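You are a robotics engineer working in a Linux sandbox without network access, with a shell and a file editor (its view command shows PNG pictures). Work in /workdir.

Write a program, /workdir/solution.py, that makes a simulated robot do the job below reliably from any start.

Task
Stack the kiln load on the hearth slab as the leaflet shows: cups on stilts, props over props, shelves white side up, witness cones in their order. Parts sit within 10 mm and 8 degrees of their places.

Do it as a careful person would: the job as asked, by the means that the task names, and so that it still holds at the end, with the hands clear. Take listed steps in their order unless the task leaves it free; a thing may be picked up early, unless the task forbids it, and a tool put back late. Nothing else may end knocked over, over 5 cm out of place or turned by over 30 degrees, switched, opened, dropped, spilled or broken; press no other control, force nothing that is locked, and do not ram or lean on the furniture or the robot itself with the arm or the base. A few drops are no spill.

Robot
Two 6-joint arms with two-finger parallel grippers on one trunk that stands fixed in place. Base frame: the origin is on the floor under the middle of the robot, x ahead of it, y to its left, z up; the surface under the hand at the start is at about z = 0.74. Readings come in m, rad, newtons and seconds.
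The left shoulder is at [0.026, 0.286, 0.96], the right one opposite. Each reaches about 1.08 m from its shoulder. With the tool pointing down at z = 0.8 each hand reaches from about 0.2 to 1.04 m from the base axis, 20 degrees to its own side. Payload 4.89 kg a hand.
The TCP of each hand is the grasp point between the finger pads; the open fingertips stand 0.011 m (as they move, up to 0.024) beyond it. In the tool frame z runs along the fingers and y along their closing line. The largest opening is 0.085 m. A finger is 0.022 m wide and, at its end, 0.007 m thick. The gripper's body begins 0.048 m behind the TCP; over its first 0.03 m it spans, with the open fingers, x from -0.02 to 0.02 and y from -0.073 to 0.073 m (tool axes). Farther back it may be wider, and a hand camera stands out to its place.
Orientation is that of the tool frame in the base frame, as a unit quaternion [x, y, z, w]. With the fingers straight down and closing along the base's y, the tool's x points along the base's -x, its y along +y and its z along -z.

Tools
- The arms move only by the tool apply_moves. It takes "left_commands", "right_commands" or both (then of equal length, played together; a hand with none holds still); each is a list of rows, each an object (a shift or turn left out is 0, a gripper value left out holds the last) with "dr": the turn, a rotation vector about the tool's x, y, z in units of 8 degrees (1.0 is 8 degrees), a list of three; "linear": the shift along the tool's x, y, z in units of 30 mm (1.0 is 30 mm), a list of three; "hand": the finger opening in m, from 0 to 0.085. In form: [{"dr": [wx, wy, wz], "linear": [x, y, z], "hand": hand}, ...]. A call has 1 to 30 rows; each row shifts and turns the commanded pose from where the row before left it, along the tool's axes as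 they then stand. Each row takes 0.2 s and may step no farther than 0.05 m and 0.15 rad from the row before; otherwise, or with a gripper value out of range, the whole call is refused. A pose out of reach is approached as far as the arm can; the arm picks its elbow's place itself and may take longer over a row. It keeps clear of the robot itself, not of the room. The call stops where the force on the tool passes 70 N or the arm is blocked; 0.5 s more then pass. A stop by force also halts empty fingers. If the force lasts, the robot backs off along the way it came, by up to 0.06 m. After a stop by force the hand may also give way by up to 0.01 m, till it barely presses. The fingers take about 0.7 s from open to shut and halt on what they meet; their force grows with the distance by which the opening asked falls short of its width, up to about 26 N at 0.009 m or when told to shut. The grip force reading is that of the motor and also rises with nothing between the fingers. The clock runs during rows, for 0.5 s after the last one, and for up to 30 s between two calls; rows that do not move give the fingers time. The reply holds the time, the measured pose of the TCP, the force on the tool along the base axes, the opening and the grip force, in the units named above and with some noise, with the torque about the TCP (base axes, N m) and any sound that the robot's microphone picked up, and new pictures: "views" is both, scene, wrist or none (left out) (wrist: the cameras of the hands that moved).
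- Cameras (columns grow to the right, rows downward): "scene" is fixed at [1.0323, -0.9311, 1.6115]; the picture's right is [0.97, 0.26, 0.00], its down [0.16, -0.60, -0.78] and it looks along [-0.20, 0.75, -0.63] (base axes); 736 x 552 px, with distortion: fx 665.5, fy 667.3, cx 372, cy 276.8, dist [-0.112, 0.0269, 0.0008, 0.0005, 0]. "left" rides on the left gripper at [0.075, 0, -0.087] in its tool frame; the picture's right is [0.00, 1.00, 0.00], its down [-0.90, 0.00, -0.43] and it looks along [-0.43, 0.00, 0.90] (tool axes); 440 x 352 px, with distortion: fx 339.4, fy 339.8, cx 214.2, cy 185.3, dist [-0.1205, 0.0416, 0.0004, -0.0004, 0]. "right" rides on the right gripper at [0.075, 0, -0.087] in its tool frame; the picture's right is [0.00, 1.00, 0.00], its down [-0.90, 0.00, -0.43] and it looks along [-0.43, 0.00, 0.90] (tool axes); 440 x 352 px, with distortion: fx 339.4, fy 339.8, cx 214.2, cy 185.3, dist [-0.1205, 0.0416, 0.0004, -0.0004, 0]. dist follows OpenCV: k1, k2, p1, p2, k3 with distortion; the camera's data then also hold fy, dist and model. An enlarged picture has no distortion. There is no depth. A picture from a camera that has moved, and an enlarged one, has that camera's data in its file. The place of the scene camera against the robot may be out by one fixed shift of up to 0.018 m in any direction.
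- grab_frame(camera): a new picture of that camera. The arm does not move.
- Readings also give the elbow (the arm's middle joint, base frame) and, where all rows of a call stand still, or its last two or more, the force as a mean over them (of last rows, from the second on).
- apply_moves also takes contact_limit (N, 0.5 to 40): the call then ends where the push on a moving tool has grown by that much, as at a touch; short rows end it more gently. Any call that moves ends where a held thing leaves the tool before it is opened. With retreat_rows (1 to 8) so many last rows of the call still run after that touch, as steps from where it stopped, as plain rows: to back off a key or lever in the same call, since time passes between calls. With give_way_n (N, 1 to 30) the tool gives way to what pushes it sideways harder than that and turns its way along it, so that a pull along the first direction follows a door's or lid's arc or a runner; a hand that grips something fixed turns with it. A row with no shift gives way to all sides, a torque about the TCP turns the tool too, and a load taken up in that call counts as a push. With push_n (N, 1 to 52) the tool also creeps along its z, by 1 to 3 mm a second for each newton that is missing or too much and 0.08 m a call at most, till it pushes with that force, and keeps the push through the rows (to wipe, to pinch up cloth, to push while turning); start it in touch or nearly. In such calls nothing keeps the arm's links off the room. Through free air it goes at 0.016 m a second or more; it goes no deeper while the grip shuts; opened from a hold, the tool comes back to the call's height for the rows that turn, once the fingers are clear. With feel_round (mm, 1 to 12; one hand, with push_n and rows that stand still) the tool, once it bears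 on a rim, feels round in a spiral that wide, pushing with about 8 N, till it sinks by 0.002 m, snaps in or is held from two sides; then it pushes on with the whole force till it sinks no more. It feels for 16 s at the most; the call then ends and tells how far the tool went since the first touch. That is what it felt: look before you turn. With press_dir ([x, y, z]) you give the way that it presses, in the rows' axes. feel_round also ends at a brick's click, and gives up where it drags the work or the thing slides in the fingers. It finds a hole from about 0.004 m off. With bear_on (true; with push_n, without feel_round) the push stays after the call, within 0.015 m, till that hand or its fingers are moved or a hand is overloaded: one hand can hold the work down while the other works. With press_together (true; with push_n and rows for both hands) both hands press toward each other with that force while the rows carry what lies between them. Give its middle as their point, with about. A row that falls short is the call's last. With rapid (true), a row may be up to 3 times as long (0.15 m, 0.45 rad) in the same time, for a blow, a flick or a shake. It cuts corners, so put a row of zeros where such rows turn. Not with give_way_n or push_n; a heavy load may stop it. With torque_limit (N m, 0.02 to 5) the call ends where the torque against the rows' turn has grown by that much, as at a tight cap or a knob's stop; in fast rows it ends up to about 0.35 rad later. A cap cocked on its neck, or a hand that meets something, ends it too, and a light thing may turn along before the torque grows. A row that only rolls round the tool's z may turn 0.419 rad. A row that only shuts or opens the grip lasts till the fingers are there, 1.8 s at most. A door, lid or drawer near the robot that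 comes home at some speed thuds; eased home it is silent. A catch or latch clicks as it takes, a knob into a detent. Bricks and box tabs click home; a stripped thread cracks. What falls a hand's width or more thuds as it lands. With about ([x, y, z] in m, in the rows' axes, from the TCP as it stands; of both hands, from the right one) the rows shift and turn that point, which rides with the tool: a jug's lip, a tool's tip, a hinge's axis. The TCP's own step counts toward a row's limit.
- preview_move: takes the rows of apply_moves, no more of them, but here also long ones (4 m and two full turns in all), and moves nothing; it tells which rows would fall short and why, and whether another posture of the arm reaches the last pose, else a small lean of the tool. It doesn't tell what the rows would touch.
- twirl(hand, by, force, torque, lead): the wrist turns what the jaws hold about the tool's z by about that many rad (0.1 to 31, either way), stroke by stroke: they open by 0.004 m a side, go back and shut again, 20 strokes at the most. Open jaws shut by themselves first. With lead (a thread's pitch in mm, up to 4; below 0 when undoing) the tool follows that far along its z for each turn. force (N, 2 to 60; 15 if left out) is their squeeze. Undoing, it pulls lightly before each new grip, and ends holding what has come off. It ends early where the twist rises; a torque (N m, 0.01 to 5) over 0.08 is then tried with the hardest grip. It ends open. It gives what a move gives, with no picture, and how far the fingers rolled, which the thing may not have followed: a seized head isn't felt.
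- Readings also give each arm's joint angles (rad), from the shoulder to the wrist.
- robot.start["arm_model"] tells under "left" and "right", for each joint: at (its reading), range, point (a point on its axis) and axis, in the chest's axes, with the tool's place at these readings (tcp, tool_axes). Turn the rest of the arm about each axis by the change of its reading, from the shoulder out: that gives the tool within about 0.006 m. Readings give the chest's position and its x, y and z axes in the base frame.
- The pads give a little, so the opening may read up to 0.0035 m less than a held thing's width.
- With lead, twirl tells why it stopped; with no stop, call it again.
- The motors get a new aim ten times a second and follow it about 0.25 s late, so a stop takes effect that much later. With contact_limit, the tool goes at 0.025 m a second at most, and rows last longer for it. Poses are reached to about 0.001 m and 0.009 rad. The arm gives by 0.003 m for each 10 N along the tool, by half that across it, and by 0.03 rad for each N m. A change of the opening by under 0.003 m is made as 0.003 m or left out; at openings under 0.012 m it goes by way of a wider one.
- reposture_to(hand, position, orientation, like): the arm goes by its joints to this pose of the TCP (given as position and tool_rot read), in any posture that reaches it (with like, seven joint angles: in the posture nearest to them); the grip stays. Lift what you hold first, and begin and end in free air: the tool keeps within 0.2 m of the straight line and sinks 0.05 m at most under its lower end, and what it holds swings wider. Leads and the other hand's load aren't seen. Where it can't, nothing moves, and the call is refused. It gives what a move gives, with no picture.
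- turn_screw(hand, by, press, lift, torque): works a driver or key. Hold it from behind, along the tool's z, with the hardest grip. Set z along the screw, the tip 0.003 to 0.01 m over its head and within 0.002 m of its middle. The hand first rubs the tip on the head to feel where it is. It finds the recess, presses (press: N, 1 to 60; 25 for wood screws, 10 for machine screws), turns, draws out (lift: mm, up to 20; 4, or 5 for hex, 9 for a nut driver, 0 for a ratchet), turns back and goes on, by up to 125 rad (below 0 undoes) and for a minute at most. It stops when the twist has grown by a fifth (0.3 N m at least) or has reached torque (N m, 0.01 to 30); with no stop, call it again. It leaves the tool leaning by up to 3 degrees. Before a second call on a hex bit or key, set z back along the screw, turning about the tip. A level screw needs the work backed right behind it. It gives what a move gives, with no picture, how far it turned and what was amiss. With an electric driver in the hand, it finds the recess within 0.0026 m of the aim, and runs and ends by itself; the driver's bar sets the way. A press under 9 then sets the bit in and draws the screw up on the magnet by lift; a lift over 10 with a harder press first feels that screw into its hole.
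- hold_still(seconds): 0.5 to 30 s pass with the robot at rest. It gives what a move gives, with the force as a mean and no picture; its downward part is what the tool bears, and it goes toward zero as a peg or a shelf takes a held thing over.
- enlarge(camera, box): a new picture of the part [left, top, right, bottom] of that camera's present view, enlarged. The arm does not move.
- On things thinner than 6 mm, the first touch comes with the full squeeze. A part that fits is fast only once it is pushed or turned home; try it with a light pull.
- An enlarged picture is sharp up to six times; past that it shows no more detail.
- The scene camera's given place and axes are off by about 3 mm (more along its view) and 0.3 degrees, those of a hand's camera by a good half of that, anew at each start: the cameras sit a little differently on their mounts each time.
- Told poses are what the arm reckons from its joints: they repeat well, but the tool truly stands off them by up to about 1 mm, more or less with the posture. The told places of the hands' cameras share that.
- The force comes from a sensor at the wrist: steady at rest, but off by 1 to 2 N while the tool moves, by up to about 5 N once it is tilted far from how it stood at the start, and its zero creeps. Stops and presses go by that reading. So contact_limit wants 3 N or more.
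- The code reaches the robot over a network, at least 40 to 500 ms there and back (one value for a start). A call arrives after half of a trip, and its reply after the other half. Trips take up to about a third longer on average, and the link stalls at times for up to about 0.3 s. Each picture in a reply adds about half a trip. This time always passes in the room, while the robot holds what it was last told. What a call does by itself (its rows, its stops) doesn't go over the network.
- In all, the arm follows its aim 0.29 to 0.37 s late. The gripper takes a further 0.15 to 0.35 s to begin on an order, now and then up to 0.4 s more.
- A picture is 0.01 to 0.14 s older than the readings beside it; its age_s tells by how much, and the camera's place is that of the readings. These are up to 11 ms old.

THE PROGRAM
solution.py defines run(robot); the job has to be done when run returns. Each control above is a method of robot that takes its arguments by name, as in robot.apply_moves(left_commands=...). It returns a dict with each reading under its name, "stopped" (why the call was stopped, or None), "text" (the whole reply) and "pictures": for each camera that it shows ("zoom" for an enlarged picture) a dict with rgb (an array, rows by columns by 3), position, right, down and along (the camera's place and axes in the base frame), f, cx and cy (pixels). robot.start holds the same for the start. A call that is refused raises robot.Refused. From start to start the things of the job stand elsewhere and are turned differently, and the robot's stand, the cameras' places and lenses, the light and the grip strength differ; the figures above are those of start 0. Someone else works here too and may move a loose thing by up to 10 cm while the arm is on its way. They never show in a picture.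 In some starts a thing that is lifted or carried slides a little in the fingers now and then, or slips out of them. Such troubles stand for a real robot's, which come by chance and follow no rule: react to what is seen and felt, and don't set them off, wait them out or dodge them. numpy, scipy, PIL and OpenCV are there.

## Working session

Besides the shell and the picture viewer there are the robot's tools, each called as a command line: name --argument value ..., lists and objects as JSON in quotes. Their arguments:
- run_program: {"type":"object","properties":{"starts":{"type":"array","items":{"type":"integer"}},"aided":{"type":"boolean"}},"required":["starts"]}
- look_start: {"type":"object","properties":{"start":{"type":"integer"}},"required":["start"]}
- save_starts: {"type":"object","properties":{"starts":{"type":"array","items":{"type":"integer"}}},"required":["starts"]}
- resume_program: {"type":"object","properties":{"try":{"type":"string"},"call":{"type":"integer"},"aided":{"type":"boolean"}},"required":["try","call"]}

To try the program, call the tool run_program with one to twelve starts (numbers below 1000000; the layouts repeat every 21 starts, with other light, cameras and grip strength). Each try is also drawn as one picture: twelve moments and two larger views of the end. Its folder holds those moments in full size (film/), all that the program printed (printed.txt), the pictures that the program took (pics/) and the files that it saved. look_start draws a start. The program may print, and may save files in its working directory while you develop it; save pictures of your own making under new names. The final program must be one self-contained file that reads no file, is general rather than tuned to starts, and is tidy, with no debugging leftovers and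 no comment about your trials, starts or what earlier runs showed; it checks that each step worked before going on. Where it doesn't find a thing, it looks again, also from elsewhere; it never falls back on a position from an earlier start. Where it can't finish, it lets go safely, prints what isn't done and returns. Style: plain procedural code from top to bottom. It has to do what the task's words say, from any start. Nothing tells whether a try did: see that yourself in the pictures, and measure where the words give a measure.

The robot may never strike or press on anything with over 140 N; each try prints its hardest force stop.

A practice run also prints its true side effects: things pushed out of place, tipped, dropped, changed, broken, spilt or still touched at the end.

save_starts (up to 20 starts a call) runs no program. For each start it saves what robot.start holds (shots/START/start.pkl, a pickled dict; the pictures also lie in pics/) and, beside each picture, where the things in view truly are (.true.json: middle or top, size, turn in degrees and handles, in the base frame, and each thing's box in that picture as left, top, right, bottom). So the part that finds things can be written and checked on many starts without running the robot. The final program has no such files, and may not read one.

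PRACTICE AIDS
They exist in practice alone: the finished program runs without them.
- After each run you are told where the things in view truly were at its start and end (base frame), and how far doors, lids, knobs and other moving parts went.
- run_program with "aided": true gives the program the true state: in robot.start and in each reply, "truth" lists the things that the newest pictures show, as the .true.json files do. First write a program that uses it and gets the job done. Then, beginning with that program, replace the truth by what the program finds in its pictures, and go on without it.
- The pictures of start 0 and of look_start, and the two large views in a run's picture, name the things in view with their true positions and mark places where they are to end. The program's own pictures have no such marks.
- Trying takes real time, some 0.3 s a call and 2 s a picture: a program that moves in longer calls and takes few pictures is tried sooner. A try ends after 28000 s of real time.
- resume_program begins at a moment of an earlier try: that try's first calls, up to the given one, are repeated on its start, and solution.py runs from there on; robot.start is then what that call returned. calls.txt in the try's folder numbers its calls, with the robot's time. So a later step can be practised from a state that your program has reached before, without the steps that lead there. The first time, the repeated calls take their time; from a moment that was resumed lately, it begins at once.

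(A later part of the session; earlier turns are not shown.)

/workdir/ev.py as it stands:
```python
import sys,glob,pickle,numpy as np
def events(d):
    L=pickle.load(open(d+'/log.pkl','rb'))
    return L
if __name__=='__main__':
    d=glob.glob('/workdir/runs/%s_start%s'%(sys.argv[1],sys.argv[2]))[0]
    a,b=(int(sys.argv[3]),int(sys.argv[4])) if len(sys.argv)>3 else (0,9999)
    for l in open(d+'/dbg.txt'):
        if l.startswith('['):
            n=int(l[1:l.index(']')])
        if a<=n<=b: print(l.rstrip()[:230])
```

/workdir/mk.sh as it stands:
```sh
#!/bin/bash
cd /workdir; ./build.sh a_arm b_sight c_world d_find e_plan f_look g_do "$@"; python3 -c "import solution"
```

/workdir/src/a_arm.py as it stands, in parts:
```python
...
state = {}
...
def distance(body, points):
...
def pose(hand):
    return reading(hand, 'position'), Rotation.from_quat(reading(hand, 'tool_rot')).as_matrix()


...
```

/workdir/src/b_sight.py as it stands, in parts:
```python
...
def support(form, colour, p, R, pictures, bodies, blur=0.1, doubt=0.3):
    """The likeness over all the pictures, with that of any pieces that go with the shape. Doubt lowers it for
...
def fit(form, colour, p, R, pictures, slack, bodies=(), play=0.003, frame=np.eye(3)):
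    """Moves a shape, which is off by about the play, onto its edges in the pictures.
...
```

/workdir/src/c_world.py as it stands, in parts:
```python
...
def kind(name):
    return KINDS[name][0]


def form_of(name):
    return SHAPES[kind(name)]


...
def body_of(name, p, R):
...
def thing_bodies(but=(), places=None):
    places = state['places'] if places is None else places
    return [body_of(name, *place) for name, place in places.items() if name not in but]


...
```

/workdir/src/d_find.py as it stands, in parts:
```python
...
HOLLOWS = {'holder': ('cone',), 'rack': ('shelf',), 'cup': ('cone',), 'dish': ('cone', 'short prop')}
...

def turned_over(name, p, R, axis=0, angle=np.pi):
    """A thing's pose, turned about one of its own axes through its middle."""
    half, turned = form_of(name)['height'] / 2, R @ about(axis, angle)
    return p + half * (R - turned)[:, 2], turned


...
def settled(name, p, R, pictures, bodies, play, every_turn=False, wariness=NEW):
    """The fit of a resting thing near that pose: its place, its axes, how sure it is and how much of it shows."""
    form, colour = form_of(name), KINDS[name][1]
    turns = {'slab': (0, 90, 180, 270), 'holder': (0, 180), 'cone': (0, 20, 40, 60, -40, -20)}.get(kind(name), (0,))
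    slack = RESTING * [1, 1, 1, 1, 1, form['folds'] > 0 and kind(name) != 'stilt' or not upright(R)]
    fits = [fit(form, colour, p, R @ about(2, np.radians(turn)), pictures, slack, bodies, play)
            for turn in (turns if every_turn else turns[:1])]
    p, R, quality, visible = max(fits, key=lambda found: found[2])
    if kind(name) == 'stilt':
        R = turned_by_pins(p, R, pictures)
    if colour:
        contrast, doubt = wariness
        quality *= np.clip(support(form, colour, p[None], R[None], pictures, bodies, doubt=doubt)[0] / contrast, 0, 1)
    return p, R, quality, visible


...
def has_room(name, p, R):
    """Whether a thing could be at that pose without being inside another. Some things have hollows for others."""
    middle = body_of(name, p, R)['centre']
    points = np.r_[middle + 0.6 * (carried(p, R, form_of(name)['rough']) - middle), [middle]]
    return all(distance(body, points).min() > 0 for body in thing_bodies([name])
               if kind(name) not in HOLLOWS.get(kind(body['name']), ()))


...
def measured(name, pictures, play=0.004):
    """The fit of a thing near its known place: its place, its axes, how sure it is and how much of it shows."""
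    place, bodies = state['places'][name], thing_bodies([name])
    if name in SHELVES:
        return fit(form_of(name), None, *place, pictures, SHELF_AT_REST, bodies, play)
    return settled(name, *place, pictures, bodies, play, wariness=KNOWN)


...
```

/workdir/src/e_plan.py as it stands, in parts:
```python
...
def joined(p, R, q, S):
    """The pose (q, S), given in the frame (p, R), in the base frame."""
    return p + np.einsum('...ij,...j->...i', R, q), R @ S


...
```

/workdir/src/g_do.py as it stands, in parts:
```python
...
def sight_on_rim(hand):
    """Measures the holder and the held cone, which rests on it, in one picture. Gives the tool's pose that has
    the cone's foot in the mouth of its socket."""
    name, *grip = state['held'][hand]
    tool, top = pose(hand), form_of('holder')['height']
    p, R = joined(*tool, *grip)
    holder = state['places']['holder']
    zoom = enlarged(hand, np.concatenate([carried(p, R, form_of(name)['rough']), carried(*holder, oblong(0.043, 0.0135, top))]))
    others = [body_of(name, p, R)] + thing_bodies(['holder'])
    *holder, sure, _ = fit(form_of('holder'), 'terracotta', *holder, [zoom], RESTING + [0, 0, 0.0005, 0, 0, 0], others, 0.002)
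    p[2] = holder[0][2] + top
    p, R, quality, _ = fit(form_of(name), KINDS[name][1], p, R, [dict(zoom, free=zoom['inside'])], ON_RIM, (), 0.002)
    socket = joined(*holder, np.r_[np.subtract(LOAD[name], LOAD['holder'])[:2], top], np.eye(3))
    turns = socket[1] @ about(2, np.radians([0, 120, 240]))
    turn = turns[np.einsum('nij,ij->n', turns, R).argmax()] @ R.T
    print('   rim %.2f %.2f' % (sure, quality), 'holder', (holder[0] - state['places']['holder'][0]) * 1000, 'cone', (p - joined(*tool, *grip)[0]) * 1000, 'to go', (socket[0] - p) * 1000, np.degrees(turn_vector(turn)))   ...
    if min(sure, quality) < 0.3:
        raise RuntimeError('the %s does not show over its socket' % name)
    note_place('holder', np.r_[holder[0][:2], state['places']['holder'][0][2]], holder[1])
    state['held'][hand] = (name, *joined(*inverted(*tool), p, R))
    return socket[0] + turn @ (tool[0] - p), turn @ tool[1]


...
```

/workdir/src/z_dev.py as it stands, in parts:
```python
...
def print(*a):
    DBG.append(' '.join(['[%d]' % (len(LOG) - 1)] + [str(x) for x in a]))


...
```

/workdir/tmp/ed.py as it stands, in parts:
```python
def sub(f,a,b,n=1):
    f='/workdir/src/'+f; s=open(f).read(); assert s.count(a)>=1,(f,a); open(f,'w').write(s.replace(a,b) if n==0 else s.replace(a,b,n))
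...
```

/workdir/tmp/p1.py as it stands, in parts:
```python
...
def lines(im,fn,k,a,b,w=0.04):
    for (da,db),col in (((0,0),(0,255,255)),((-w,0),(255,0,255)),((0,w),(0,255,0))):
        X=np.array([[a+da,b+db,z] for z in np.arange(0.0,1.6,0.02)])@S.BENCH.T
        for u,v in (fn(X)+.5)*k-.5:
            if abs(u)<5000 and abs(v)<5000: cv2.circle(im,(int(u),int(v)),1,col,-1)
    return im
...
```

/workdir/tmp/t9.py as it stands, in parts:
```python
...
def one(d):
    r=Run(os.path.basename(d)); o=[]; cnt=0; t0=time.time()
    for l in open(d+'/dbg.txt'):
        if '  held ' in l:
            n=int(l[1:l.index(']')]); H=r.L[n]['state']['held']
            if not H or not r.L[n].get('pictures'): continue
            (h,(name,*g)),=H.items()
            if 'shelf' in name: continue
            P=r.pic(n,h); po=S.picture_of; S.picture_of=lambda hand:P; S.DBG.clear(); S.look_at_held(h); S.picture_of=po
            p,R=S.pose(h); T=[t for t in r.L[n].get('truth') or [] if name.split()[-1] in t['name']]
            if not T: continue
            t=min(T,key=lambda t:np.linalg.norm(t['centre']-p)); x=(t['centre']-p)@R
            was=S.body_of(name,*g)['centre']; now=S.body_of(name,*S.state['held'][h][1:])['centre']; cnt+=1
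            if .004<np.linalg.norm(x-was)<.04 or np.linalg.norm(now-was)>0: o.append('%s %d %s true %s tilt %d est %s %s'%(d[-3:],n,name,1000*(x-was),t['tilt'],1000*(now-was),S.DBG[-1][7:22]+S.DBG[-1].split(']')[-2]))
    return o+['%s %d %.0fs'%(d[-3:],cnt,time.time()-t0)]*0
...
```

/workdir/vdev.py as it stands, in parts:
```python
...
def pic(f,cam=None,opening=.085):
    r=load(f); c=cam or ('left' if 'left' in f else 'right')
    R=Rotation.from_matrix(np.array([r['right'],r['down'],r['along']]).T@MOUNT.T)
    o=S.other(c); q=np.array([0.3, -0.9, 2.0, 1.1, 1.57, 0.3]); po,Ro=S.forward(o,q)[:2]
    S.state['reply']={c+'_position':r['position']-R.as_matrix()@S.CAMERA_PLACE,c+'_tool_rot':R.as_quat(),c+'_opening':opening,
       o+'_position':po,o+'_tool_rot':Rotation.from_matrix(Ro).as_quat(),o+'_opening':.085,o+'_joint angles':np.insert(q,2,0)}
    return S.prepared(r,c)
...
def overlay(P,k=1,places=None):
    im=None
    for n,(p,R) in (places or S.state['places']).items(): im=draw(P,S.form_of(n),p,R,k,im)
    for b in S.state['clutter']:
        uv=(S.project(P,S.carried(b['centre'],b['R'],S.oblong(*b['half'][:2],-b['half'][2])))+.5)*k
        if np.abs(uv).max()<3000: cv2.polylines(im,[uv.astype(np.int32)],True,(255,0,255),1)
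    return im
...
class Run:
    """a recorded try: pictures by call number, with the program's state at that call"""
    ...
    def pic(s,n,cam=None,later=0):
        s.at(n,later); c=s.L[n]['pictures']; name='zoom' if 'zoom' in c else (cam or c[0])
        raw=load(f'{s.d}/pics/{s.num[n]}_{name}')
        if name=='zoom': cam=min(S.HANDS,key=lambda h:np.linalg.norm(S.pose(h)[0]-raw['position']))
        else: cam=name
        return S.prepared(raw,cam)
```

```bash
cd /workdir && python3 ev.py 042 132 150 330 | cut -c1-200
```

```text
[151]   down -1.2 [0.2 0. ] [ 0.8 -0.3  0.1]
[154]   look 0.95 [ 1.4 -0.   0. ] [ 0.  -0.  -0.2]
[154]   off [1.1 1.1 0. ] -0.1
[154] yellow cone right 1.6 tilt 12
[157]   look 0.96 [-0.9 -1.4  0. ] [ 0.  -0.   1.6]
[158]   again 0.91 [-0.1  0.2 -0. ]
[160]   grip 14.0 28.7 [ 0.   1.1 -0.1]
[162]   held 0.76 False [-0.2  0.5  0.2] [-0.1 -0.2 -0. ] open 14.0
[165]    level 0.4
[166]    rim 0.90 0.80 holder [ 0.4 -2.1  0.1] cone [ 0.2 -0.8 -0.3] to go [-0.8 -4.9  0. ] [0.1 0.1 1.9]
[166]    ways [3.4 5.5 2.1] deepest 4.2
[167]    start [0.1 0.8 0. ]
[168]    end 16 [ 0.1 -0.  -0.4] [0.2 0.3 0. ]
[171]   look 0.89 [0.9 1.3 0. ] [-0.  -0.   0.4]
[172]   look 0.87 [-1.2 -1.   0. ] [-0.  -0.  -0.8]
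[172]   off [ 1.3 -0.6  0. ] -119.9
[172] pink cone right 1.9 tilt 12
[174]   look 0.82 [0.6 2.1 0. ] [-0.  0. -0.]
[175]   again 0.80 [ 0.2 -0.1  0. ]
[177]   grip 14.0 31.0 [ 0.3 -0.1  0.3]
[179]   held 0.81 False [0.  0.5 0.1] [-0.1 -0.2 -0. ] open 14.0
[182]    level 0.1
[183]    rim 0.84 0.83 holder [1.3 0.3 0.2] cone [0.6 0.4 0.1] to go [ 2.  -2.1  0. ] [-0.8  0.6  0.2]
[183]    ways [ 2.9 -0.   2.6] deepest 3.4
[184]    start [-0.8  0.6 -0.2]
[185]    end 16 [-0.6 -0.3 -0.2] [-0.1 -0.2  0.8]
[188]   look 0.96 [ 0.4 -0.2  0. ] [-0.  -0.   0.2]
[189]   look 0.84 [0.2 0.2 0. ] [-0.   0.  -0.6]
[189]   off [1.6 0.6 0. ] -119.9
[189] purple cone right 3.0 tilt 24
[191]   look 0.87 [ 0.  -1.5  0. ] [0.  0.  1.6]
[193]   look 0.89 [ 0.2 -0.   0. ] [ 0.  -0.  -0.1]
[194]   again 0.86 [-0.   0.1  0. ]
[196]   grip 13.6 31.3 [ 0.4  0.9 -0.9]
[199]   held 0.84 False [ 0.  -0.7  0.3] [0.1 0.4 0. ] open 13.6
[202]    level 0.5
[203]    rim 0.31 0.87 holder [ 1.9  0.9 -0. ] cone [ 0.9  0.8 -0.5] to go [-1.5  2.6 -0. ] [ 0.5  0.7 -0.3]
[203]    ways [ 6.   3.7 -1.8] deepest 5.3
[204]    start [0.6 0.5 0.6]
[205]    end 18 [ 1.4 -5.   7.2] [ 1.1 -1.   2.7]
[209]    level -0.0
[210]    rim 0.30 0.86 holder [-0.2 -0.5 -0. ] cone [-0.4 -0.   0. ] to go [-2.9  1.6 -0. ] [0.1 0.  0.4]
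[210] Trouble: the purple cone does not show over its socket
[212]   held 0.85 False [-0.2  0.3 -0.1] [ 0.  -0.3  0. ] open 13.6
[215]    level -0.0
[216]    rim 0.33 0.87 holder [ 0.  -0.5  0. ] cone [-0.4 -0.1  0. ] to go [-2.   1.6 -0. ] [ 0.1 -0.1  0.6]
[216]    ways [ 6.   3.6 -1.6] deepest 5.3
[217]    start [-0.2  0.1  0.3]
[218]    end 18 [ 2.2 -5.5  7.3] [ 0.8 -0.7  2.8]
[222]    level 0.1
[223]    rim 0.30 0.87 holder [ 0.8 -0.4 -0. ] cone [ 0.3  0.3 -0.1] to go [-2.3  1.6  0. ] [-0.5 -0.1  1.2]
[223] Trouble: the purple cone does not show over its socket
[225]   held 0.85 False [-0.3 -0.3  0. ] [-0.  -0.2 -0. ] open 13.6
[228]    level 2.5
[229]    rim 0.33 0.63 holder [-0.  -0.8 -0. ] cone [ 0.1  0.4 -2.5] to go [-2.6  0.9 -0. ] [ 1.8 -0.1  1.4]
[229]    ways [ 7.6  6.6 -0.2] deepest 7.0
[230]    start [ 0.1 -0.6 -0.5]
[231]    end 18 [ 2.3 -7.4  8.3] [ 0.7 -0.6  3. ]
[235]    level 0.2
[236]    rim 0.28 0.83 holder [ 4.2  5.1 -0. ] cone [ 0.3 -0.5 -0.2] to go [-3.  3.  0.] [  0.9  -2.  -13.4]
[236] Trouble: the purple cone does not show over its socket
[238]   held 0.67 False [-0.9  0.2 -0.6] [-0.1 -1.4  0. ] open 13.3
[241]   down -0.3 [0.5 0.3] [ 0.6 -0.7  1.3]
[244]   look 0.86 [-1.5  0.5  0. ] [-0.   0.   0.5]
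[244]   off [-1.2  0.9  0. ] 120.6
[244] purple cone right 2.0 tilt 12
[246]   look 0.89 [ 0.3 -2.2  0. ] [ 0.   0.  -0.3]
[247]   again 0.82 [-0.   0.1  0. ]
[249]   grip 14.0 30.4 [-0.6 -0.7  0.2]
[252]   held 0.87 False [ 0.3 -0.7  0.6] [0.1 0.8 0. ] open 14.0
[255]    level 0.3
[256]    rim 0.32 0.89 holder [ 0.7 -0.7  0. ] cone [ 0.8  0.7 -0.3] to go [-2.8  0.9 -0. ] [ 0.2  1.1 -0.8]
[256]    ways [ 2.3 -2.2  4.9] deepest 3.9
[257]    start [0.8 0.  0.3]
[258]    end 17 [ 1.5 -5.4  6.2] [ 0.  -0.8  3.3]
[262]    level -0.1
[263]    rim 0.33 0.90 holder [ 0.8 -0.5 -0. ] cone [ 0.1 -0.   0.1] to go [-2.4  1.3 -0. ] [ 0.1  0.1 -0.6]
[263]    ways [ 2.1 -2.4  4.8] deepest 3.8
[264]    start [-0.1 -0.2  0. ]
[265]    end 16 [ 1.6 -5.1  5.9] [ 0.4 -0.5  3. ]
[269]    level 0.4
[270]    rim 0.33 0.88 holder [ 0.2 -0.1  0. ] cone [-0.1  0.2 -0.4] to go [-2.2  1.9 -0. ] [ 0.2 -0.1  0.6]
[270]    ways [ 2.5 -2.4  5.1] deepest 4.2
[271]    start [ 0.  -0.2  0.1]
[272]    end 16 [ 1.5 -5.   6. ] [ 0.3 -0.1  3.6]
[273] Trouble: the cone does not go into its socket
[275]   held 0.87 False [-0.9  0.5 -0.5] [ 0.1 -0.8  0. ] open 14.0
[278]   down -0.6 [-0.  -0.4] [ 0.1 -0.9  1.3]
[281]   look 0.85 [-0.1  1.2  0. ] [-0.   0.  -0.1]
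[281]   off [0.  0.9 0. ] -119.9
[281] holder right 1.4 tilt 12
[283]   look 0.94 [-2.5 -1.3  0. ] [-0. -0.  0.]
[284]   again 0.00 [ 0.1 -0.1 -0. ]
[284] Trouble: the holder has moved
[288]    looked 0 ['holder']
[292]    check slab 0.00 0.53 [-0.  0.  0.]
[292]    looked 1 ['holder']
[300]    check pink cone 0.68 1.00 [ 0.5  3.  -0. ]
[300]    looked 2 ['holder']
[308]    looked 3 ['holder']
[308] Trouble: the holder was not found
[311]    looked 0 ['holder']
[315]    check slab 0.00 0.53 [ 0.1  0.3 -0. ]
[315]    looked 1 ['holder']
[323]    looked 2 ['holder']
```

```bash
cd /workdir && python3 ev2.py 042 132 | cut -c1-200 | head -40; cat vdev.py; ls runs/042_start132/pics | sed -n '1,400p' | tr '\n' ' ' | cut -c1-3000
```

```text
42_start132
   199 t=627.1 purple cone slid [-52.  -69.3  10.7] base [ 10.4  84.2 -20.9] tilt 0 open 0.0136
   200 t=628.8 purple cone slid [  1.4   0.5 -21.1] base [-2.6  1.5 20.9] tilt 0 open 0.0136
   201 t=631.1 purple cone slid [  5.4  -0.8 -27.6] base [ 0.2  1.1 28.1] tilt 0 open 0.0136
   202 t=633.2 purple cone slid [ 0.7  0.2 -3.2] base [-0.1 -0.1  3.3] tilt 0 open 0.0136
   204 t=636.5 purple cone slid [ 2.   3.1 13.5] base [  0.2  -1.9 -13.8] tilt 0 open 0.0136
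   205 t=638.6 purple cone slid [ 0.1 -1.4 -3.5] base [0.7 0.5 3.7] tilt 0 open 0.0136
   206 t=640.2 purple cone slid [ 0.3  2.2 12.9] base [ -0.5  -0.2 -13.1] tilt 0 open 0.0136
   207 t=641.6 purple cone slid [-9.3 -4.   8.6] base [ -2.9   7.9 -10.4] tilt 0 open 0.0136
   208 t=643.9 purple cone slid [  5.2   1.6 -27.9] base [-1.3 -0.8 28.3] tilt 0 open 0.0136
   209 t=646.1 purple cone slid [ 0.6  0.2 -3.4] base [-0.2 -0.1  3.5] tilt 0 open 0.0136
   211 t=648.7 purple cone slid [-10.9  -0.6  49.1] base [ -0.5   0.8 -50.3] tilt 0 open 0.0136
   212 t=650.0 purple cone slid [ 5.  -0.2  2.9] base [ 4.2 -3.5 -1.9] tilt 0 open 0.0136
   213 t=651.7 purple cone slid [ -0.6  -1.2 -20.1] base [-2.3  4.1 19.6] tilt 0 open 0.0136
   214 t=654.2 purple cone slid [  6.2   1.6 -27.4] base [-0.4 -1.4 28.1] tilt 0 open 0.0136
   215 t=656.6 purple cone slid [ 1.   0.1 -4.4] base [ 0.  -0.1  4.5] tilt 0 open 0.0136
   217 t=659.8 purple cone slid [ 2.4  0.9 13. ] base [  2.   -0.5 -13. ] tilt 0 open 0.0136
   218 t=661.9 purple cone slid [ 0.3 -0.6 -3.2] base [ 0.4 -0.1  3.2] tilt 0 open 0.0136
   219 t=663.6 purple cone slid [ 0.4  2.3 12.7] base [ -0.6  -0.3 -12.9] tilt 0 open 0.0136
   220 t=664.9 purple cone slid [-9.2 -2.5  8. ] base [-4.   6.7 -9.7] tilt 0 open 0.0136
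   221 t=667.2 purple cone slid [  4.6   0.3 -25.8] base [-0.5  0.3 26.2] tilt 0 open 0.0136
   222 t=669.7 purple cone slid [ 1.2  0.  -4.6] base [ 0.2 -0.2  4.7] tilt 0 open 0.0136
   224 t=672.1 purple cone slid [-9.6 -0.5 48.6] base [  0.1   0.1 -49.5] tilt 0 open 0.0136
   225 t=673.4 purple cone slid [ 2.8 -0.7  3.6] base [ 3.1 -1.8 -2.9] tilt 0 open 0.0136
   226 t=675.2 purple cone slid [  0.9   1.4 -20.5] base [-3.1  1.1 20.3] tilt 0 open 0.0133
   227 t=677.7 purple cone slid [  5.8  -0.1 -28.3] base [ 0.2 -0.1 28.9] tilt 0 open 0.0133
   230 t=682.8 purple cone slid [ 1.5 -1.1 12.8] base [  2.7   2.  -12.5] tilt 0 open 0.0133
   231 t=685.0 purple cone slid [ 0.1 -1.  -2.5] base [0.5 0.2 2.7] tilt 0 open 0.0133
   232 t=686.8 purple cone slid [ 0.9  2.  12.9] base [  0.2   0.1 -13.1] tilt 0 open 0.0133
   233 t=688.1 purple cone slid [-8.4 -0.6  9.1] base [ -4.5   5.  -10.4] tilt 0 open 0.0133
   234 t=690.5 purple cone slid [  6.2  -1.1 -27.6] base [ 1.1 -0.6 28.2] tilt 0 open 0.0133
   235 t=692.8 purple cone slid [ 0.5 -0.1 -3.7] base [-0.1  0.1  3.8] tilt 0 open 0.0133
   237 t=695.2 purple cone slid [-8.7  1.3 49.1] base [ -0.1  -0.1 -49.8] tilt 0 open 0.0133
   253 t=737.3 purple cone slid [  1.   -0.5 -20.2] base [-2.1  2.6 19.9] tilt 0 open 0.014
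   254 t=739.6 purple cone slid [  5.4  -0.6 -27.1] base [ 0.1  0.7 27.6] tilt 0 open 0.014
   255 t=742.0 purple cone slid [ 0.8  0.  -3.6] base [ 0.  -0.1  3.7] tilt 0 open 0.014
   257 t=745.2 purple cone slid [ 1.6  1.2 13.4] base [  1.   -0.2 -13.6] tilt 0 open 0.014
   258 t=747.5 purple cone slid [ 0.5 -1.1 -3.2] base [1.  0.1 3.2] tilt 0 open 0.014
   259 t=749.2 purple cone slid [ 1.1  1.5 12.6] base [  0.4  -0.3 -12.7] tilt 0 open 0.014
   260 t=750.5 purple cone slid [-9.9 -2.1  8.6] base [ -4.6   6.9 -10.4] tilt 0 open 0.014
import sys; sys.path.insert(0,'/workdir')
from dev import *
import solution as S
from scipy.spatial.transform import Rotation
MOUNT=np.array([[0,1,0],[-.9028,0,-.43],[-.43,0,.9028]]).T
def reset(): S.state.update(places={},clutter=[],grey={},mount={h:np.zeros(6) for h in S.HANDS},held={},lens={},unknown=[],lost={},riders={},shunned={h:[] for h in S.HANDS},**{'table end':0.141})
reset()
def pic(f,cam=None,opening=.085):
    r=load(f); c=cam or ('left' if 'left' in f else 'right')
    R=Rotation.from_matrix(np.array([r['right'],r['down'],r['along']]).T@MOUNT.T)
    o=S.other(c); q=np.array([0.3, -0.9, 2.0, 1.1, 1.57, 0.3]); po,Ro=S.forward(o,q)[:2]
    S.state['reply']={c+'_position':r['position']-R.as_matrix()@S.CAMERA_PLACE,c+'_tool_rot':R.as_quat(),c+'_opening':opening,
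       o+'_position':po,o+'_tool_rot':Rotation.from_matrix(Ro).as_quat(),o+'_opening':.085,o+'_joint angles':np.insert(q,2,0)}
    return S.prepared(r,c)
def logged(d,n,cam):
    """picture of call n in a recorded try"""
    L=pickle.load(open(d+'/log.pkl','rb')); S.state['reply']=L[n]
    f=glob.glob(f'{d}/pics/{n:03d}_*.png'); f=[x for x in f if cam in x or 'zoom' in x][0]
    return S.prepared(load(f),cam)
def draw(P,form,p,R,k=2,im=None,col=(0,255,255)):
    if im is None: im=cv2.resize(P['rgb'].astype(np.uint8),None,fx=k,fy=k,interpolation=cv2.INTER_CUBIC)
    pts,n,o=S.edge_points(form,p,R,P)
    for u,v in (S.project(P,S.carried(p,R,pts))+.5)*k-.5:
        if abs(u)<1e4 and abs(v)<1e4: cv2.circle(im,(int(round(u)),int(round(v))),1 if k>1.5 else 0,col,-1)
    return im
def overlay(P,k=1,places=None):
    im=None
    for n,(p,R) in (places or S.state['places']).items(): im=draw(P,S.form_of(n),p,R,k,im)
    for b in S.state['clutter']:
        uv=(S.project(P,S.carried(b['centre'],b['R'],S.oblong(*b['half'][:2],-b['half'][2])))+.5)*k
        if np.abs(uv).max()<3000: cv2.polylines(im,[uv.astype(np.int32)],True,(255,0,255),1)
    return im
def yaw(R): return np.degrees(np.arctan2(R[1,0],R[0,0]))
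def old_survey(s):
    d=glob.glob(f'/workdir/runs/0[01][09]_start{s}')[0]
    return [pic(f) for f in sorted(glob.glob(d+'/pics/*.png')) if 'scene' not in f and '000_' not in f]
TN={'slab':'hearth slab','tall prop':'tall kiln prop','short prop':'short kiln prop','stilt':'kiln stilt','cup':'chalky espresso cup','shelf':'kiln shelf','holder':'cone holder','cone':'witness cone'}
def terr(s,kind,p,R):
    c=p+R[:,2]*S.SHAPES[kind]['height']/2
    T=[t for t in truth(s) if t['name']==TN.get(kind)]
    if not T: return None
    t=min(T,key=lambda t:np.linalg.norm(c-t['centre'])); f=S.SHAPES[kind]['folds']
    y=yaw(R) if kind!='shelf' else np.degrees(S.heading(R[:,2]))
    return np.linalg.norm((c-t['centre'])[:2])*1000, (S.wrap(y-t['yaw'],360/(f if kind!='shelf' else 1)) if f else 0)
def recorded(d,upto=999):
    """all whole pictures of a recorded try, in order"""
    L=pickle.load(open(d+'/log.pkl','rb')); out=[]
    for n,r in enumerate(L[:upto]):
        for cam in r.get('pictures',[]):
            if cam in ('left','right'):
                S.state['reply']=r; out.append(S.prepared(load(f'{d}/pics/{n:03d}_{cam}'),cam))
    return out
def survey(s):
    reset(); d=glob.glob(f'/workdir/runs/02[45]_start{s+21}')[0]
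    L=pickle.load(open(d+'/log.pkl','rb')); F=sorted(glob.glob(d+'/pics/*_right.png'))[1:]; R=[r for r in L[1:] if r.get('pictures')]
    out=[]
    for f,r in zip(F,R): S.state['reply']=r; out.append(S.prepared(load(f),'right'))
    return out
class Run:
    """a recorded try: pictures by call number, with the program's state at that call"""
    def __init__(s,d):
        s.d=glob.glob(f'/workdir/runs/{d}*')[0]; s.L=pickle.load(open(s.d+'/log.pkl','rb'))
        F=sorted(glob.glob(s.d+'/pics/*.png')); nums=sorted({os.path.basename(f).split('_')[0] for f in F},key=int)
        s.num=dict(zip([n for n,r in enumerate(s.L) if r.get('pictures')],nums))
    def at(s,n,later=0):
        import copy
        S.state.update(copy.deepcopy(s.L[min(n+later,len(s.L)-1)]['state']))
        k=n
        while 'right_position' not in s.L[k]: k-=1
        S.state['reply']=s.L[k]
    def pic(s,n,cam=None,later=0):
        s.at(n,later); c=s.L[n]['pictures']; name='zoom' if 'zoom' in c else (cam or c[0])
        raw=load(f'{s.d}/pics/{s.num[n]}_{name}')
        if name=='zoom': cam=min(S.HANDS,key=lambda h:np.linalg.norm(S.pose(h)[0]-raw['position']))
        else: cam=name
        return S.prepared(raw,cam)
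000_left.json 000_left.png 000_right.json 000_right.png 000_scene.json 000_scene.png 002_right.json 002_right.png 004_right.json 004_right.png 005_right.json 005_right.png 006_right.json 006_right.png 008_right.json 008_right.png 009_right.json 009_right.png 011_right.json 011_right.png 012_right.json 012_right.png 016_left.json 016_left.png 018_left.json 018_left.png 021_left.json 021_left.png 022_left.json 022_left.png 026_right.json 026_right.png 028_right.json 028_right.png 029_right.json 029_right.png 033_right.json 033_right.png 034_right.json 034_right.png 036_zoom.json 036_zoom.png 037_right.json 037_right.png 042_right.json 042_right.png 048_right.json 048_right.png 050_zoom.json 050_zoom.png 051_right.json 051_right.png 053_zoom.json 053_zoom.png 054_right.json 054_right.png 059_right.json 059_right.png 065_right.json 065_right.png 066_zoom.json 066_zoom.png 069_right.json 069_right.png 070_right.json 070_right.png 075_right.json 075_right.png 081_right.json 081_right.png 082_right.json 082_right.png 083_right.json 083_right.png 088_right.json 088_right.png 094_right.json 094_right.png 095_right.json 095_right.png 097_right.json 097_right.png 101_right.json 101_right.png 107_right.json 107_right.png 108_right.json 108_right.png 110_right.json 110_right.png 114_right.json 114_right.png 120_right.json 120_right.png 121_right.json 121_right.png 122_right.json 122_right.png 127_right.json 127_right.png 133_right.json 133_right.png 134_right.json 134_right.png 135_right.json 135_right.png 136_right.json 136_right.png 139_right.json 139_right.png 140_zoom.json 140_zoom.png 141_right.json 141_right.png 142_zoom.json 142_zoom.png 143_right.json 143_right.png 147_right.json 147_right.png 153_right.json 153_right.png 154_zoom.json 154_zoom.png 155_right.json 155_right.png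 157_right.json 157_right.png 166_left.json 166_left.png 171_right.json 171_right.png 172_left.json 172_left.png 177_right.json 177_right.png 178_zoom.json 178_zoom.png 179_right.json 179_right.png 183_right.json 183_right.png 189_right.json 189_right.png 190_zoom.json 190_zoom.png 192_right.json 192_right.png 193_zoom.json 193_zoom.png 194_right.json 194_right.png 199_right.json 199_right.png 203_zoom.json 203_zoom.png 207_right.json 207_right.png 208_zoom.json 208_zoom.png 209_zoom.json 209_zoom.png 211_right.json 211_right.png 212_zoom.json 212_zoom.png 213_right.json 213_right.png 217_right.json 217_right.png 221_zoom.json 221_zoom.png 226_right.json 226_right.png 227_zoom.json 227_zoom.png 228_zoom.json 228_zoom.png 229_right.json 229_right.png 230_zoom.json 230_zoom.png 231_right.json 231_right.png 232_zoom.json 232_zoom.png 233_right.json 233_right.png 239_right.json 239_right.png 243_zoom.json 243_zoom.png 250_zoom.json 250_zoom.png 252_right.json 252_right.png 257_zoom.json 257_zoom.png 264_zoom.json 264_zoom.png 266_right.json 266_right.png 270_zoom.json 270_zoom.png 278_zoom.json 278_zoom.png 280_right.json 280_right.png 285_right.json 285_right.png 286_zoom.json 286_z
```

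```bash
cd /workdir && python3 - <<'E'
from vdev import *
r=Run('042_start132')
ims=[]
for n in (183,188,199,203,210,236,283,284):
    P=r.pic(n,later=1 if n!=284 else 0)
    pl=S.state['places']
    im=overlay(P,1.0,{k:pl[k] for k in pl if k in('holder',)}) if 'holder' in pl else P['rgb'].astype(np.uint8)
    im=cv2.resize(im,(480,392)); cv2.putText(im,str(n),(5,20),0,.7,(255,255,0),2); ims.append(im)
    print(n,P['rgb'].shape, r.L[n]['pictures'], S.state['grey'])
Image.fromarray(np.vstack([np.hstack(ims[:4]),np.hstack(ims[4:])])).save('tmp/o.png')
E
```

```text
183 (351, 440, 3) ['zoom'] {'right': array([126.2, 118.1, 119.1], dtype=float32), 'left': array([86.4, 80.4, 79.3], dtype=float32)}
188 (351, 440, 3) ['zoom'] {'right': array([125.5, 117.4, 118.5], dtype=float32), 'left': array([86.4, 80.4, 79.3], dtype=float32)}
199 (392, 480, 3) ['right'] {'right': array([108.6, 100.8, 100.9], dtype=float32), 'left': array([86.4, 80.4, 79.3], dtype=float32)}
203 (351, 440, 3) ['zoom'] {'right': array([108.6, 100.8, 100.9], dtype=float32), 'left': array([86.4, 80.4, 79.3], dtype=float32)}
210 (351, 440, 3) ['zoom'] {'right': array([108.6, 100.8, 100.9], dtype=float32), 'left': array([86.4, 80.4, 79.3], dtype=float32)}
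236 (351, 440, 3) ['zoom'] {'right': array([128.8, 119.7, 119.7], dtype=float32), 'left': array([86.4, 80.4, 79.3], dtype=float32)}
283 (351, 440, 3) ['zoom'] {'right': array([119.5, 112. , 112.7], dtype=float32), 'left': array([86.4, 80.4, 79.3], dtype=float32)}
284 (392, 480, 3) ['right'] {'right': array([128.6, 120.5, 121.6], dtype=float32), 'left': array([86.4, 80.4, 79.3], dtype=float32)}
```

View /workdir/tmp/o.png

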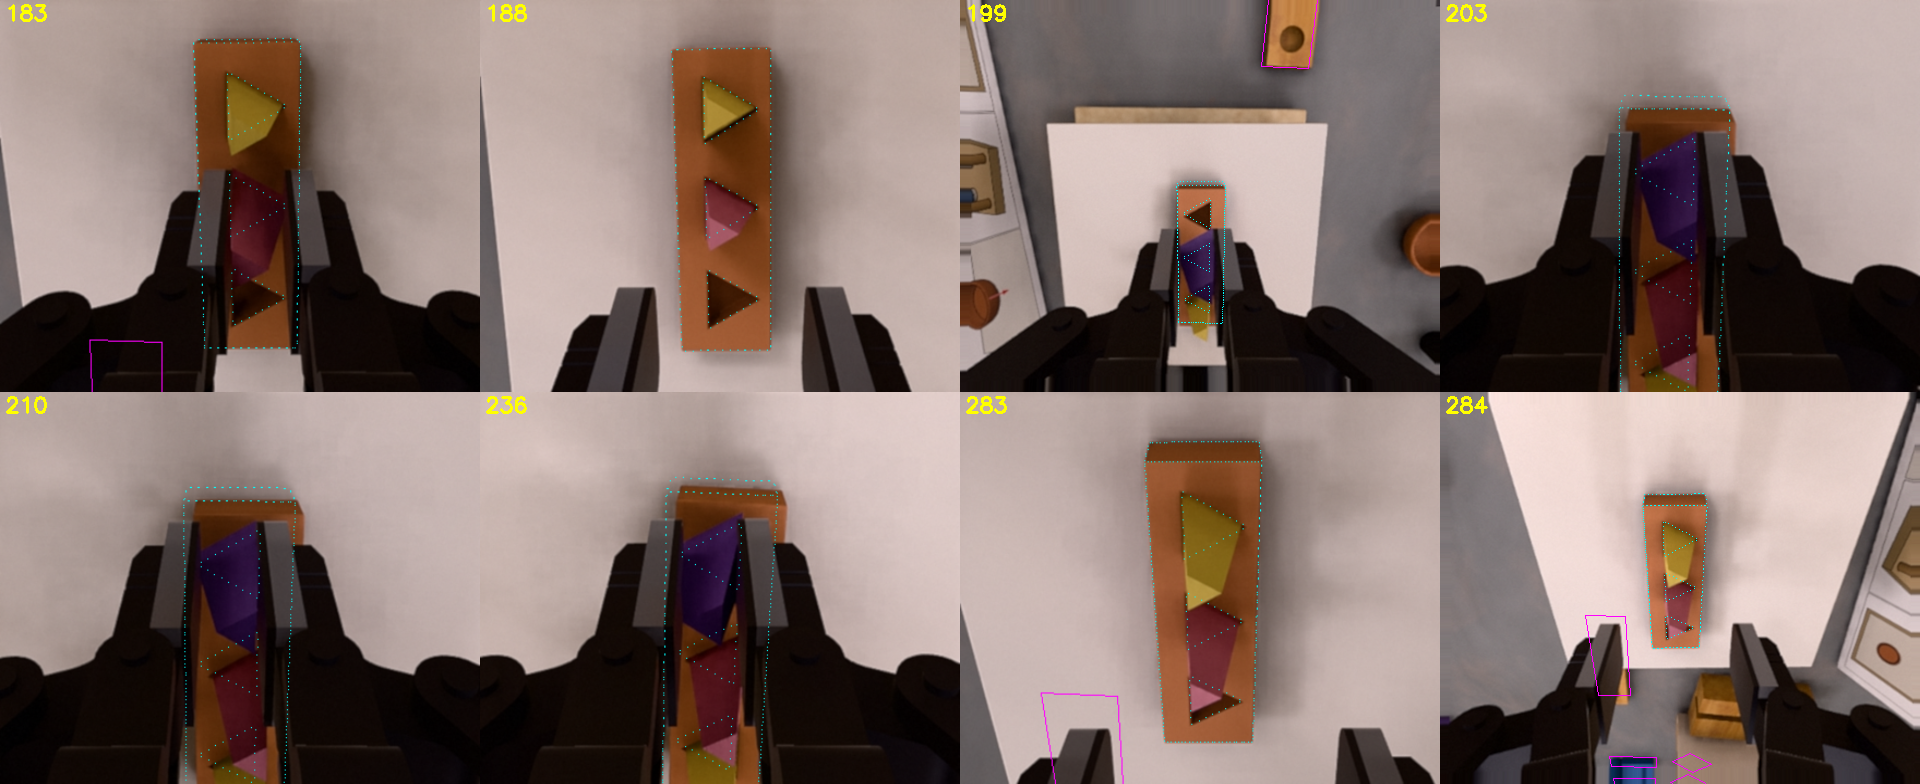

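```bash
cd /workdir && grep -h "rim " runs/042_*/dbg.txt runs/039_*/dbg.txt | awk '{print $3}' | sort -n | tr '\n' ' '; python3 - <<'E'
exec(open('tmp/ed.py').read())
sub('src/d_find.py',"""        contrast, doubt = wariness
        quality *= np.clip(support(form, colour, p[None], R[None], pictures, bodies, doubt=doubt)[0] / contrast, 0, 1)
""","""        contrast, doubt = wariness
        apart = [body for body in bodies if not fits_into(body['name'], name)]
        quality *= np.clip(support(form, colour, p[None], R[None], pictures, apart, doubt=doubt)[0] / contrast, 0, 1)
""")
sub('src/d_find.py',"""def turned_over(""","""def fits_into(name, host):
    return kind(name) in HOLLOWS.get(kind(host), ())


def turned_over(""")
sub('src/d_find.py',"""    return all(distance(body, points).min() > 0 for body in thing_bodies([name])
               if kind(name) not in HOLLOWS.get(kind(body['name']), ()))""","""    return all(distance(body, points).min() > 0 for body in thing_bodies([name])
               if not fits_into(name, body['name']) and not fits_into(body['name'], name))""")
E
cat tmp/ed.py; ./mk.sh z_dev; python3 - <<'E'
from vdev import *
np.set_printoptions(precision=1,suppress=True)
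r=Run('042_start132')
P=r.pic(284); print(S.measured('holder',[P])[2:])
import glob
for d in sorted(glob.glob('runs/042_*')):
    r=Run(d[5:]); lines=open(d+'/dbg.txt').read().split('\n')
    for i,l in enumerate(lines):
        if ' rim ' in l and 'held' in lines[i-2]:
            n=int(l[1:l.index(']')]); m=int(lines[i-2][1:lines[i-2].index(']')])
            P=r.pic(m,later=1); hand=P['camera']; name,*grip=S.state['held'][hand]
            h0=S.state['places']['holder']
            others=[S.body_of(name,*S.joined(*S.pose(hand),*grip))]+S.thing_bodies(['holder'])
            p,R,q,v=S.settled('holder',*h0,[P],others,0.004,wariness=S.KNOWN)
            Z=r.pic(n); others=[S.body_of(name,*S.joined(*S.pose(hand),*grip))]+S.thing_bodies(['holder'])
            a=S.fit(S.form_of('holder'),'terracotta',*h0,[Z],S.RESTING+[0,0,.0005,0,0,0],others,0.002)
            b=S.fit(S.form_of('holder'),'terracotta',p,R,[Z],S.RESTING+[0,0,.0005,0,0,0],others,0.002)
            print(d[-3:],name[:4],'hover %.2f %.2f'%(q,v),(p-h0[0])[:2]*1000,'old %.2f'%a[2],(a[0]-h0[0])*1000,'new %.2f %.2f'%b[2:],(b[0]-h0[0])*1000)
E
```

```text
0.28 0.30 0.30 0.31 0.32 0.33 0.33 0.33 0.33 0.45 0.73 0.74 0.78 0.79 0.79 0.81 0.83 0.83 0.83 0.83 0.83 0.84 0.84 0.84 0.84 0.85 0.85 0.85 0.85 0.86 0.86 0.87 0.87 0.87 0.87 0.87 0.89 0.89 0.89 0.89 0.90 0.90 0.90 0.90 0.90 0.90 0.91 0.91 0.91 0.92 0.92 0.92 0.92 0.92 0.93 0.93 0.93 0.93 0.93 0.93 0.93 0.93 0.94 0.94 0.94 0.94 0.95 0.95 0.95 0.95 0.95 0.96 0.97 def sub(f,a,b,n=1):
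    f='/workdir/src/'+f; s=open(f).read(); assert s.count(a)>=1,(f,a); open(f,'w').write(s.replace(a,b) if n==0 else s.replace(a,b,n))
def fun(f,name,new):
    import re
    f='/workdir/src/'+f; s=open(f).read(); a=s.index('def %s('%name); m=re.search(r'\n\n\n(?=\S)',s[a:]); b=a+m.start()+1 if m else len(s)
    open(f,'w').write(s[:a]+new.strip('\n')+'\n'+s[b:])
(np.float64(0.0), np.float64(0.6635802469135802))
126 yell hover 0.88 0.41 [-0.3 -0.6] old 0.90 [-0.4 -1.   0.1] new 0.90 0.34 [-0.4 -1.   0.1]
126 pink hover 0.91 0.60 [0.2 0.4] old 0.90 [ 0.5  0.5 -0.2] new 0.90 0.38 [ 0.5  0.5 -0.2]
126 purp hover 0.91 0.30 [-0.8  0.6] old 0.83 [-1.1  1.2  0. ] new 0.81 0.09 [-1.2  1.1  0. ]
127 yell hover 0.88 0.43 [ 0.3 -0.9] old 0.86 [ 0.  -0.8  0.2] new 0.86 0.33 [ 0.  -0.8  0.2]
127 pink hover 0.92 0.57 [0.  0.7] old 0.95 [-0.   0.7  0.2] new 0.95 0.38 [-0.   0.7  0.2]
127 purp hover 0.96 0.30 [-0.6  0.4] old 0.83 [-0.6  0.4 -0.1] new 0.83 0.13 [-0.6  0.4 -0.1]
128 yell hover 0.84 0.35 [ 1.1 -0.6] old 0.89 [ 1.7 -0.7  0.2] new 0.89 0.17 [ 1.7 -0.7  0.2]
128 pink hover 0.89 0.56 [-1.2  0.8] old 0.91 [-1.8  0.9 -0.4] new 0.91 0.35 [-1.8  0.9 -0.4]
128 purp hover 0.91 0.75 [1.3 0. ] old 0.85 [ 1.6 -0.5 -0.1] new 0.85 0.47 [ 1.6 -0.5 -0.1]
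129 yell hover 0.89 0.33 [ 1.4 -0.8] old 0.86 [ 1.5 -0.4  0.7] new 0.88 0.14 [ 1.5 -0.4  0.8]
129 pink hover 0.91 0.53 [-0.8  0.2] old 0.92 [-1.   0.5  0.5] new 0.92 0.37 [-1.   0.5  0.5]
129 purp hover 0.96 0.30 [-0.1  0.5] old 0.85 [ 0.1  0.5 -0.1] new 0.85 0.14 [ 0.1  0.5 -0.1]
130 yell hover 0.93 0.36 [0.1 0.1] old 0.93 [0.3 0.  0.8] new 0.93 0.18 [0.3 0.  0.8]
130 pink hover 0.95 0.58 [0.5 0.6] old 0.93 [0.6 0.4 0.1] new 0.93 0.41 [0.6 0.4 0.1]
130 purp hover 0.95 0.65 [0.3 0.5] old 0.95 [0.2 0.4 0.2] new 0.95 0.46 [0.2 0.4 0.2]
131 yell hover 0.92 0.43 [ 0.3 -1.1] old 0.87 [ 0.5 -1.6  0.4] new 0.87 0.22 [ 0.5 -1.6  0.4]
131 pink hover 0.91 0.58 [-0.7  0.8] old 0.94 [-1.2  0.8  0.2] new 0.94 0.36 [-1.2  0.8  0.2]
131 purp hover 0.87 0.14 [ 0.5 -0.2] old 0.73 [-0.2  0.2 -0. ] new 0.49 0.04 [ 1.  -0.7 -0. ]
132 yell hover 0.92 0.37 [ 0.3 -1.7] old 0.90 [ 0.4 -2.1  0.1] new 0.90 0.20 [ 0.4 -2.1  0.1]
132 pink hover 0.00 0.42 [1.1 0.8] old 0.84 [1.3 0.3 0.2] new 0.84 0.32 [1.3 0.3 0.2]
132 purp hover 0.93 0.25 [-1.7  1.4] old 0.31 [ 1.9  0.9 -0. ] new 0.88 0.05 [-2.   1.6  0. ]
132 purp hover 0.94 0.26 [-3.9  0.4] old 0.33 [ 0.  -0.5  0. ] new 0.85 0.06 [-4.   0.4  0. ]
132 purp hover 0.94 0.25 [-3.2  0.3] old 0.33 [-0.  -0.8 -0. ] new 0.74 0.06 [-3.5  0.5 -0. ]
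132 purp hover 0.94 0.27 [-2.8 -0.3] old 0.32 [ 0.7 -0.7  0. ] new 0.83 0.07 [-3.2  0.   0. ]
133 yell hover 0.94 0.73 [ 0.5 -0.4] old 0.94 [ 0.6 -0.2  0.8] new 0.94 0.64 [ 0.6 -0.2  0.8]
133 pink hover 0.96 0.84 [-0.   0.3] old 0.93 [-0.2  0.2  0.6] new 0.93 0.55 [-0.2  0.2  0.6]
133 purp hover 0.96 0.50 [ 0.4 -0.1] old 0.85 [-0.   0.5 -0. ] new 0.85 0.24 [-0.   0.5 -0. ]
134 yell hover 0.89 0.91 [ 0.5 -0.1] old 0.83 [ 0.2 -0.1  0.7] new 0.83 0.63 [ 0.2 -0.1  0.7]
134 pink hover 0.92 0.55 [-0.7 -0.3] old 0.95 [-1.  -0.2  0.4] new 0.95 0.36 [-1.  -0.2  0.4]
134 purp hover 0.96 0.30 [-0.2  0.7] old 0.92 [-0.4  0.9 -0.1] new 0.92 0.13 [-0.4  0.9 -0.1]
144 yell hover 0.92 0.45 [-1.1  0.5] old 0.87 [-1.   0.   0.2] new 0.87 0.34 [-1.   0.   0.2]
144 pink hover 0.90 0.57 [-0.5  0.8] old 0.93 [-0.8  0.5  0.3] new 0.93 0.37 [-0.8  0.5  0.3]
144 purp hover 0.94 0.31 [-0.2  0. ] old 0.83 [-0.6  0.2 -0.1] new 0.83 0.13 [-0.6  0.2 -0.1]
145 yell hover 0.91 0.38 [-0.3 -0.7] old 0.83 [ 0.1 -1.2  0.2] new 0.83 0.23 [ 0.1 -1.2  0.2]
145 pink hover 0.90 0.53 [-0.7  1.1] old 0.93 [-1.2  1.2  0.7] new 0.93 0.36 [-1.2  1.2  0.7]
145 purp hover 0.95 0.28 [-0.6  0.2] old 0.93 [-1.   0.6 -0.1] new 0.93 0.13 [-1.   0.6 -0.1]
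146 yell hover 0.89 0.44 [-0.5 -0.7] old 0.84 [-0.3 -0.8  0.3] new 0.84 0.25 [-0.3 -0.8  0.3]
146 pink hover 0.90 0.57 [-0.6  1. ] old 0.92 [-0.8  1.2  0.6] new 0.92 0.38 [-0.8  1.2  0.6]
146 purp hover 0.95 0.30 [-0.2  0.2] old 0.87 [-0.7  0.5 -0. ] new 0.87 0.11 [-0.7  0.6 -0. ]Traceback (most recent call last):
  File "<stdin>", line 2, in <module>
  File "<string>", line 2, in sub
FileNotFoundError: [Errno 2] No such file or directory: '/workdir/src/src/d_find.py'
```

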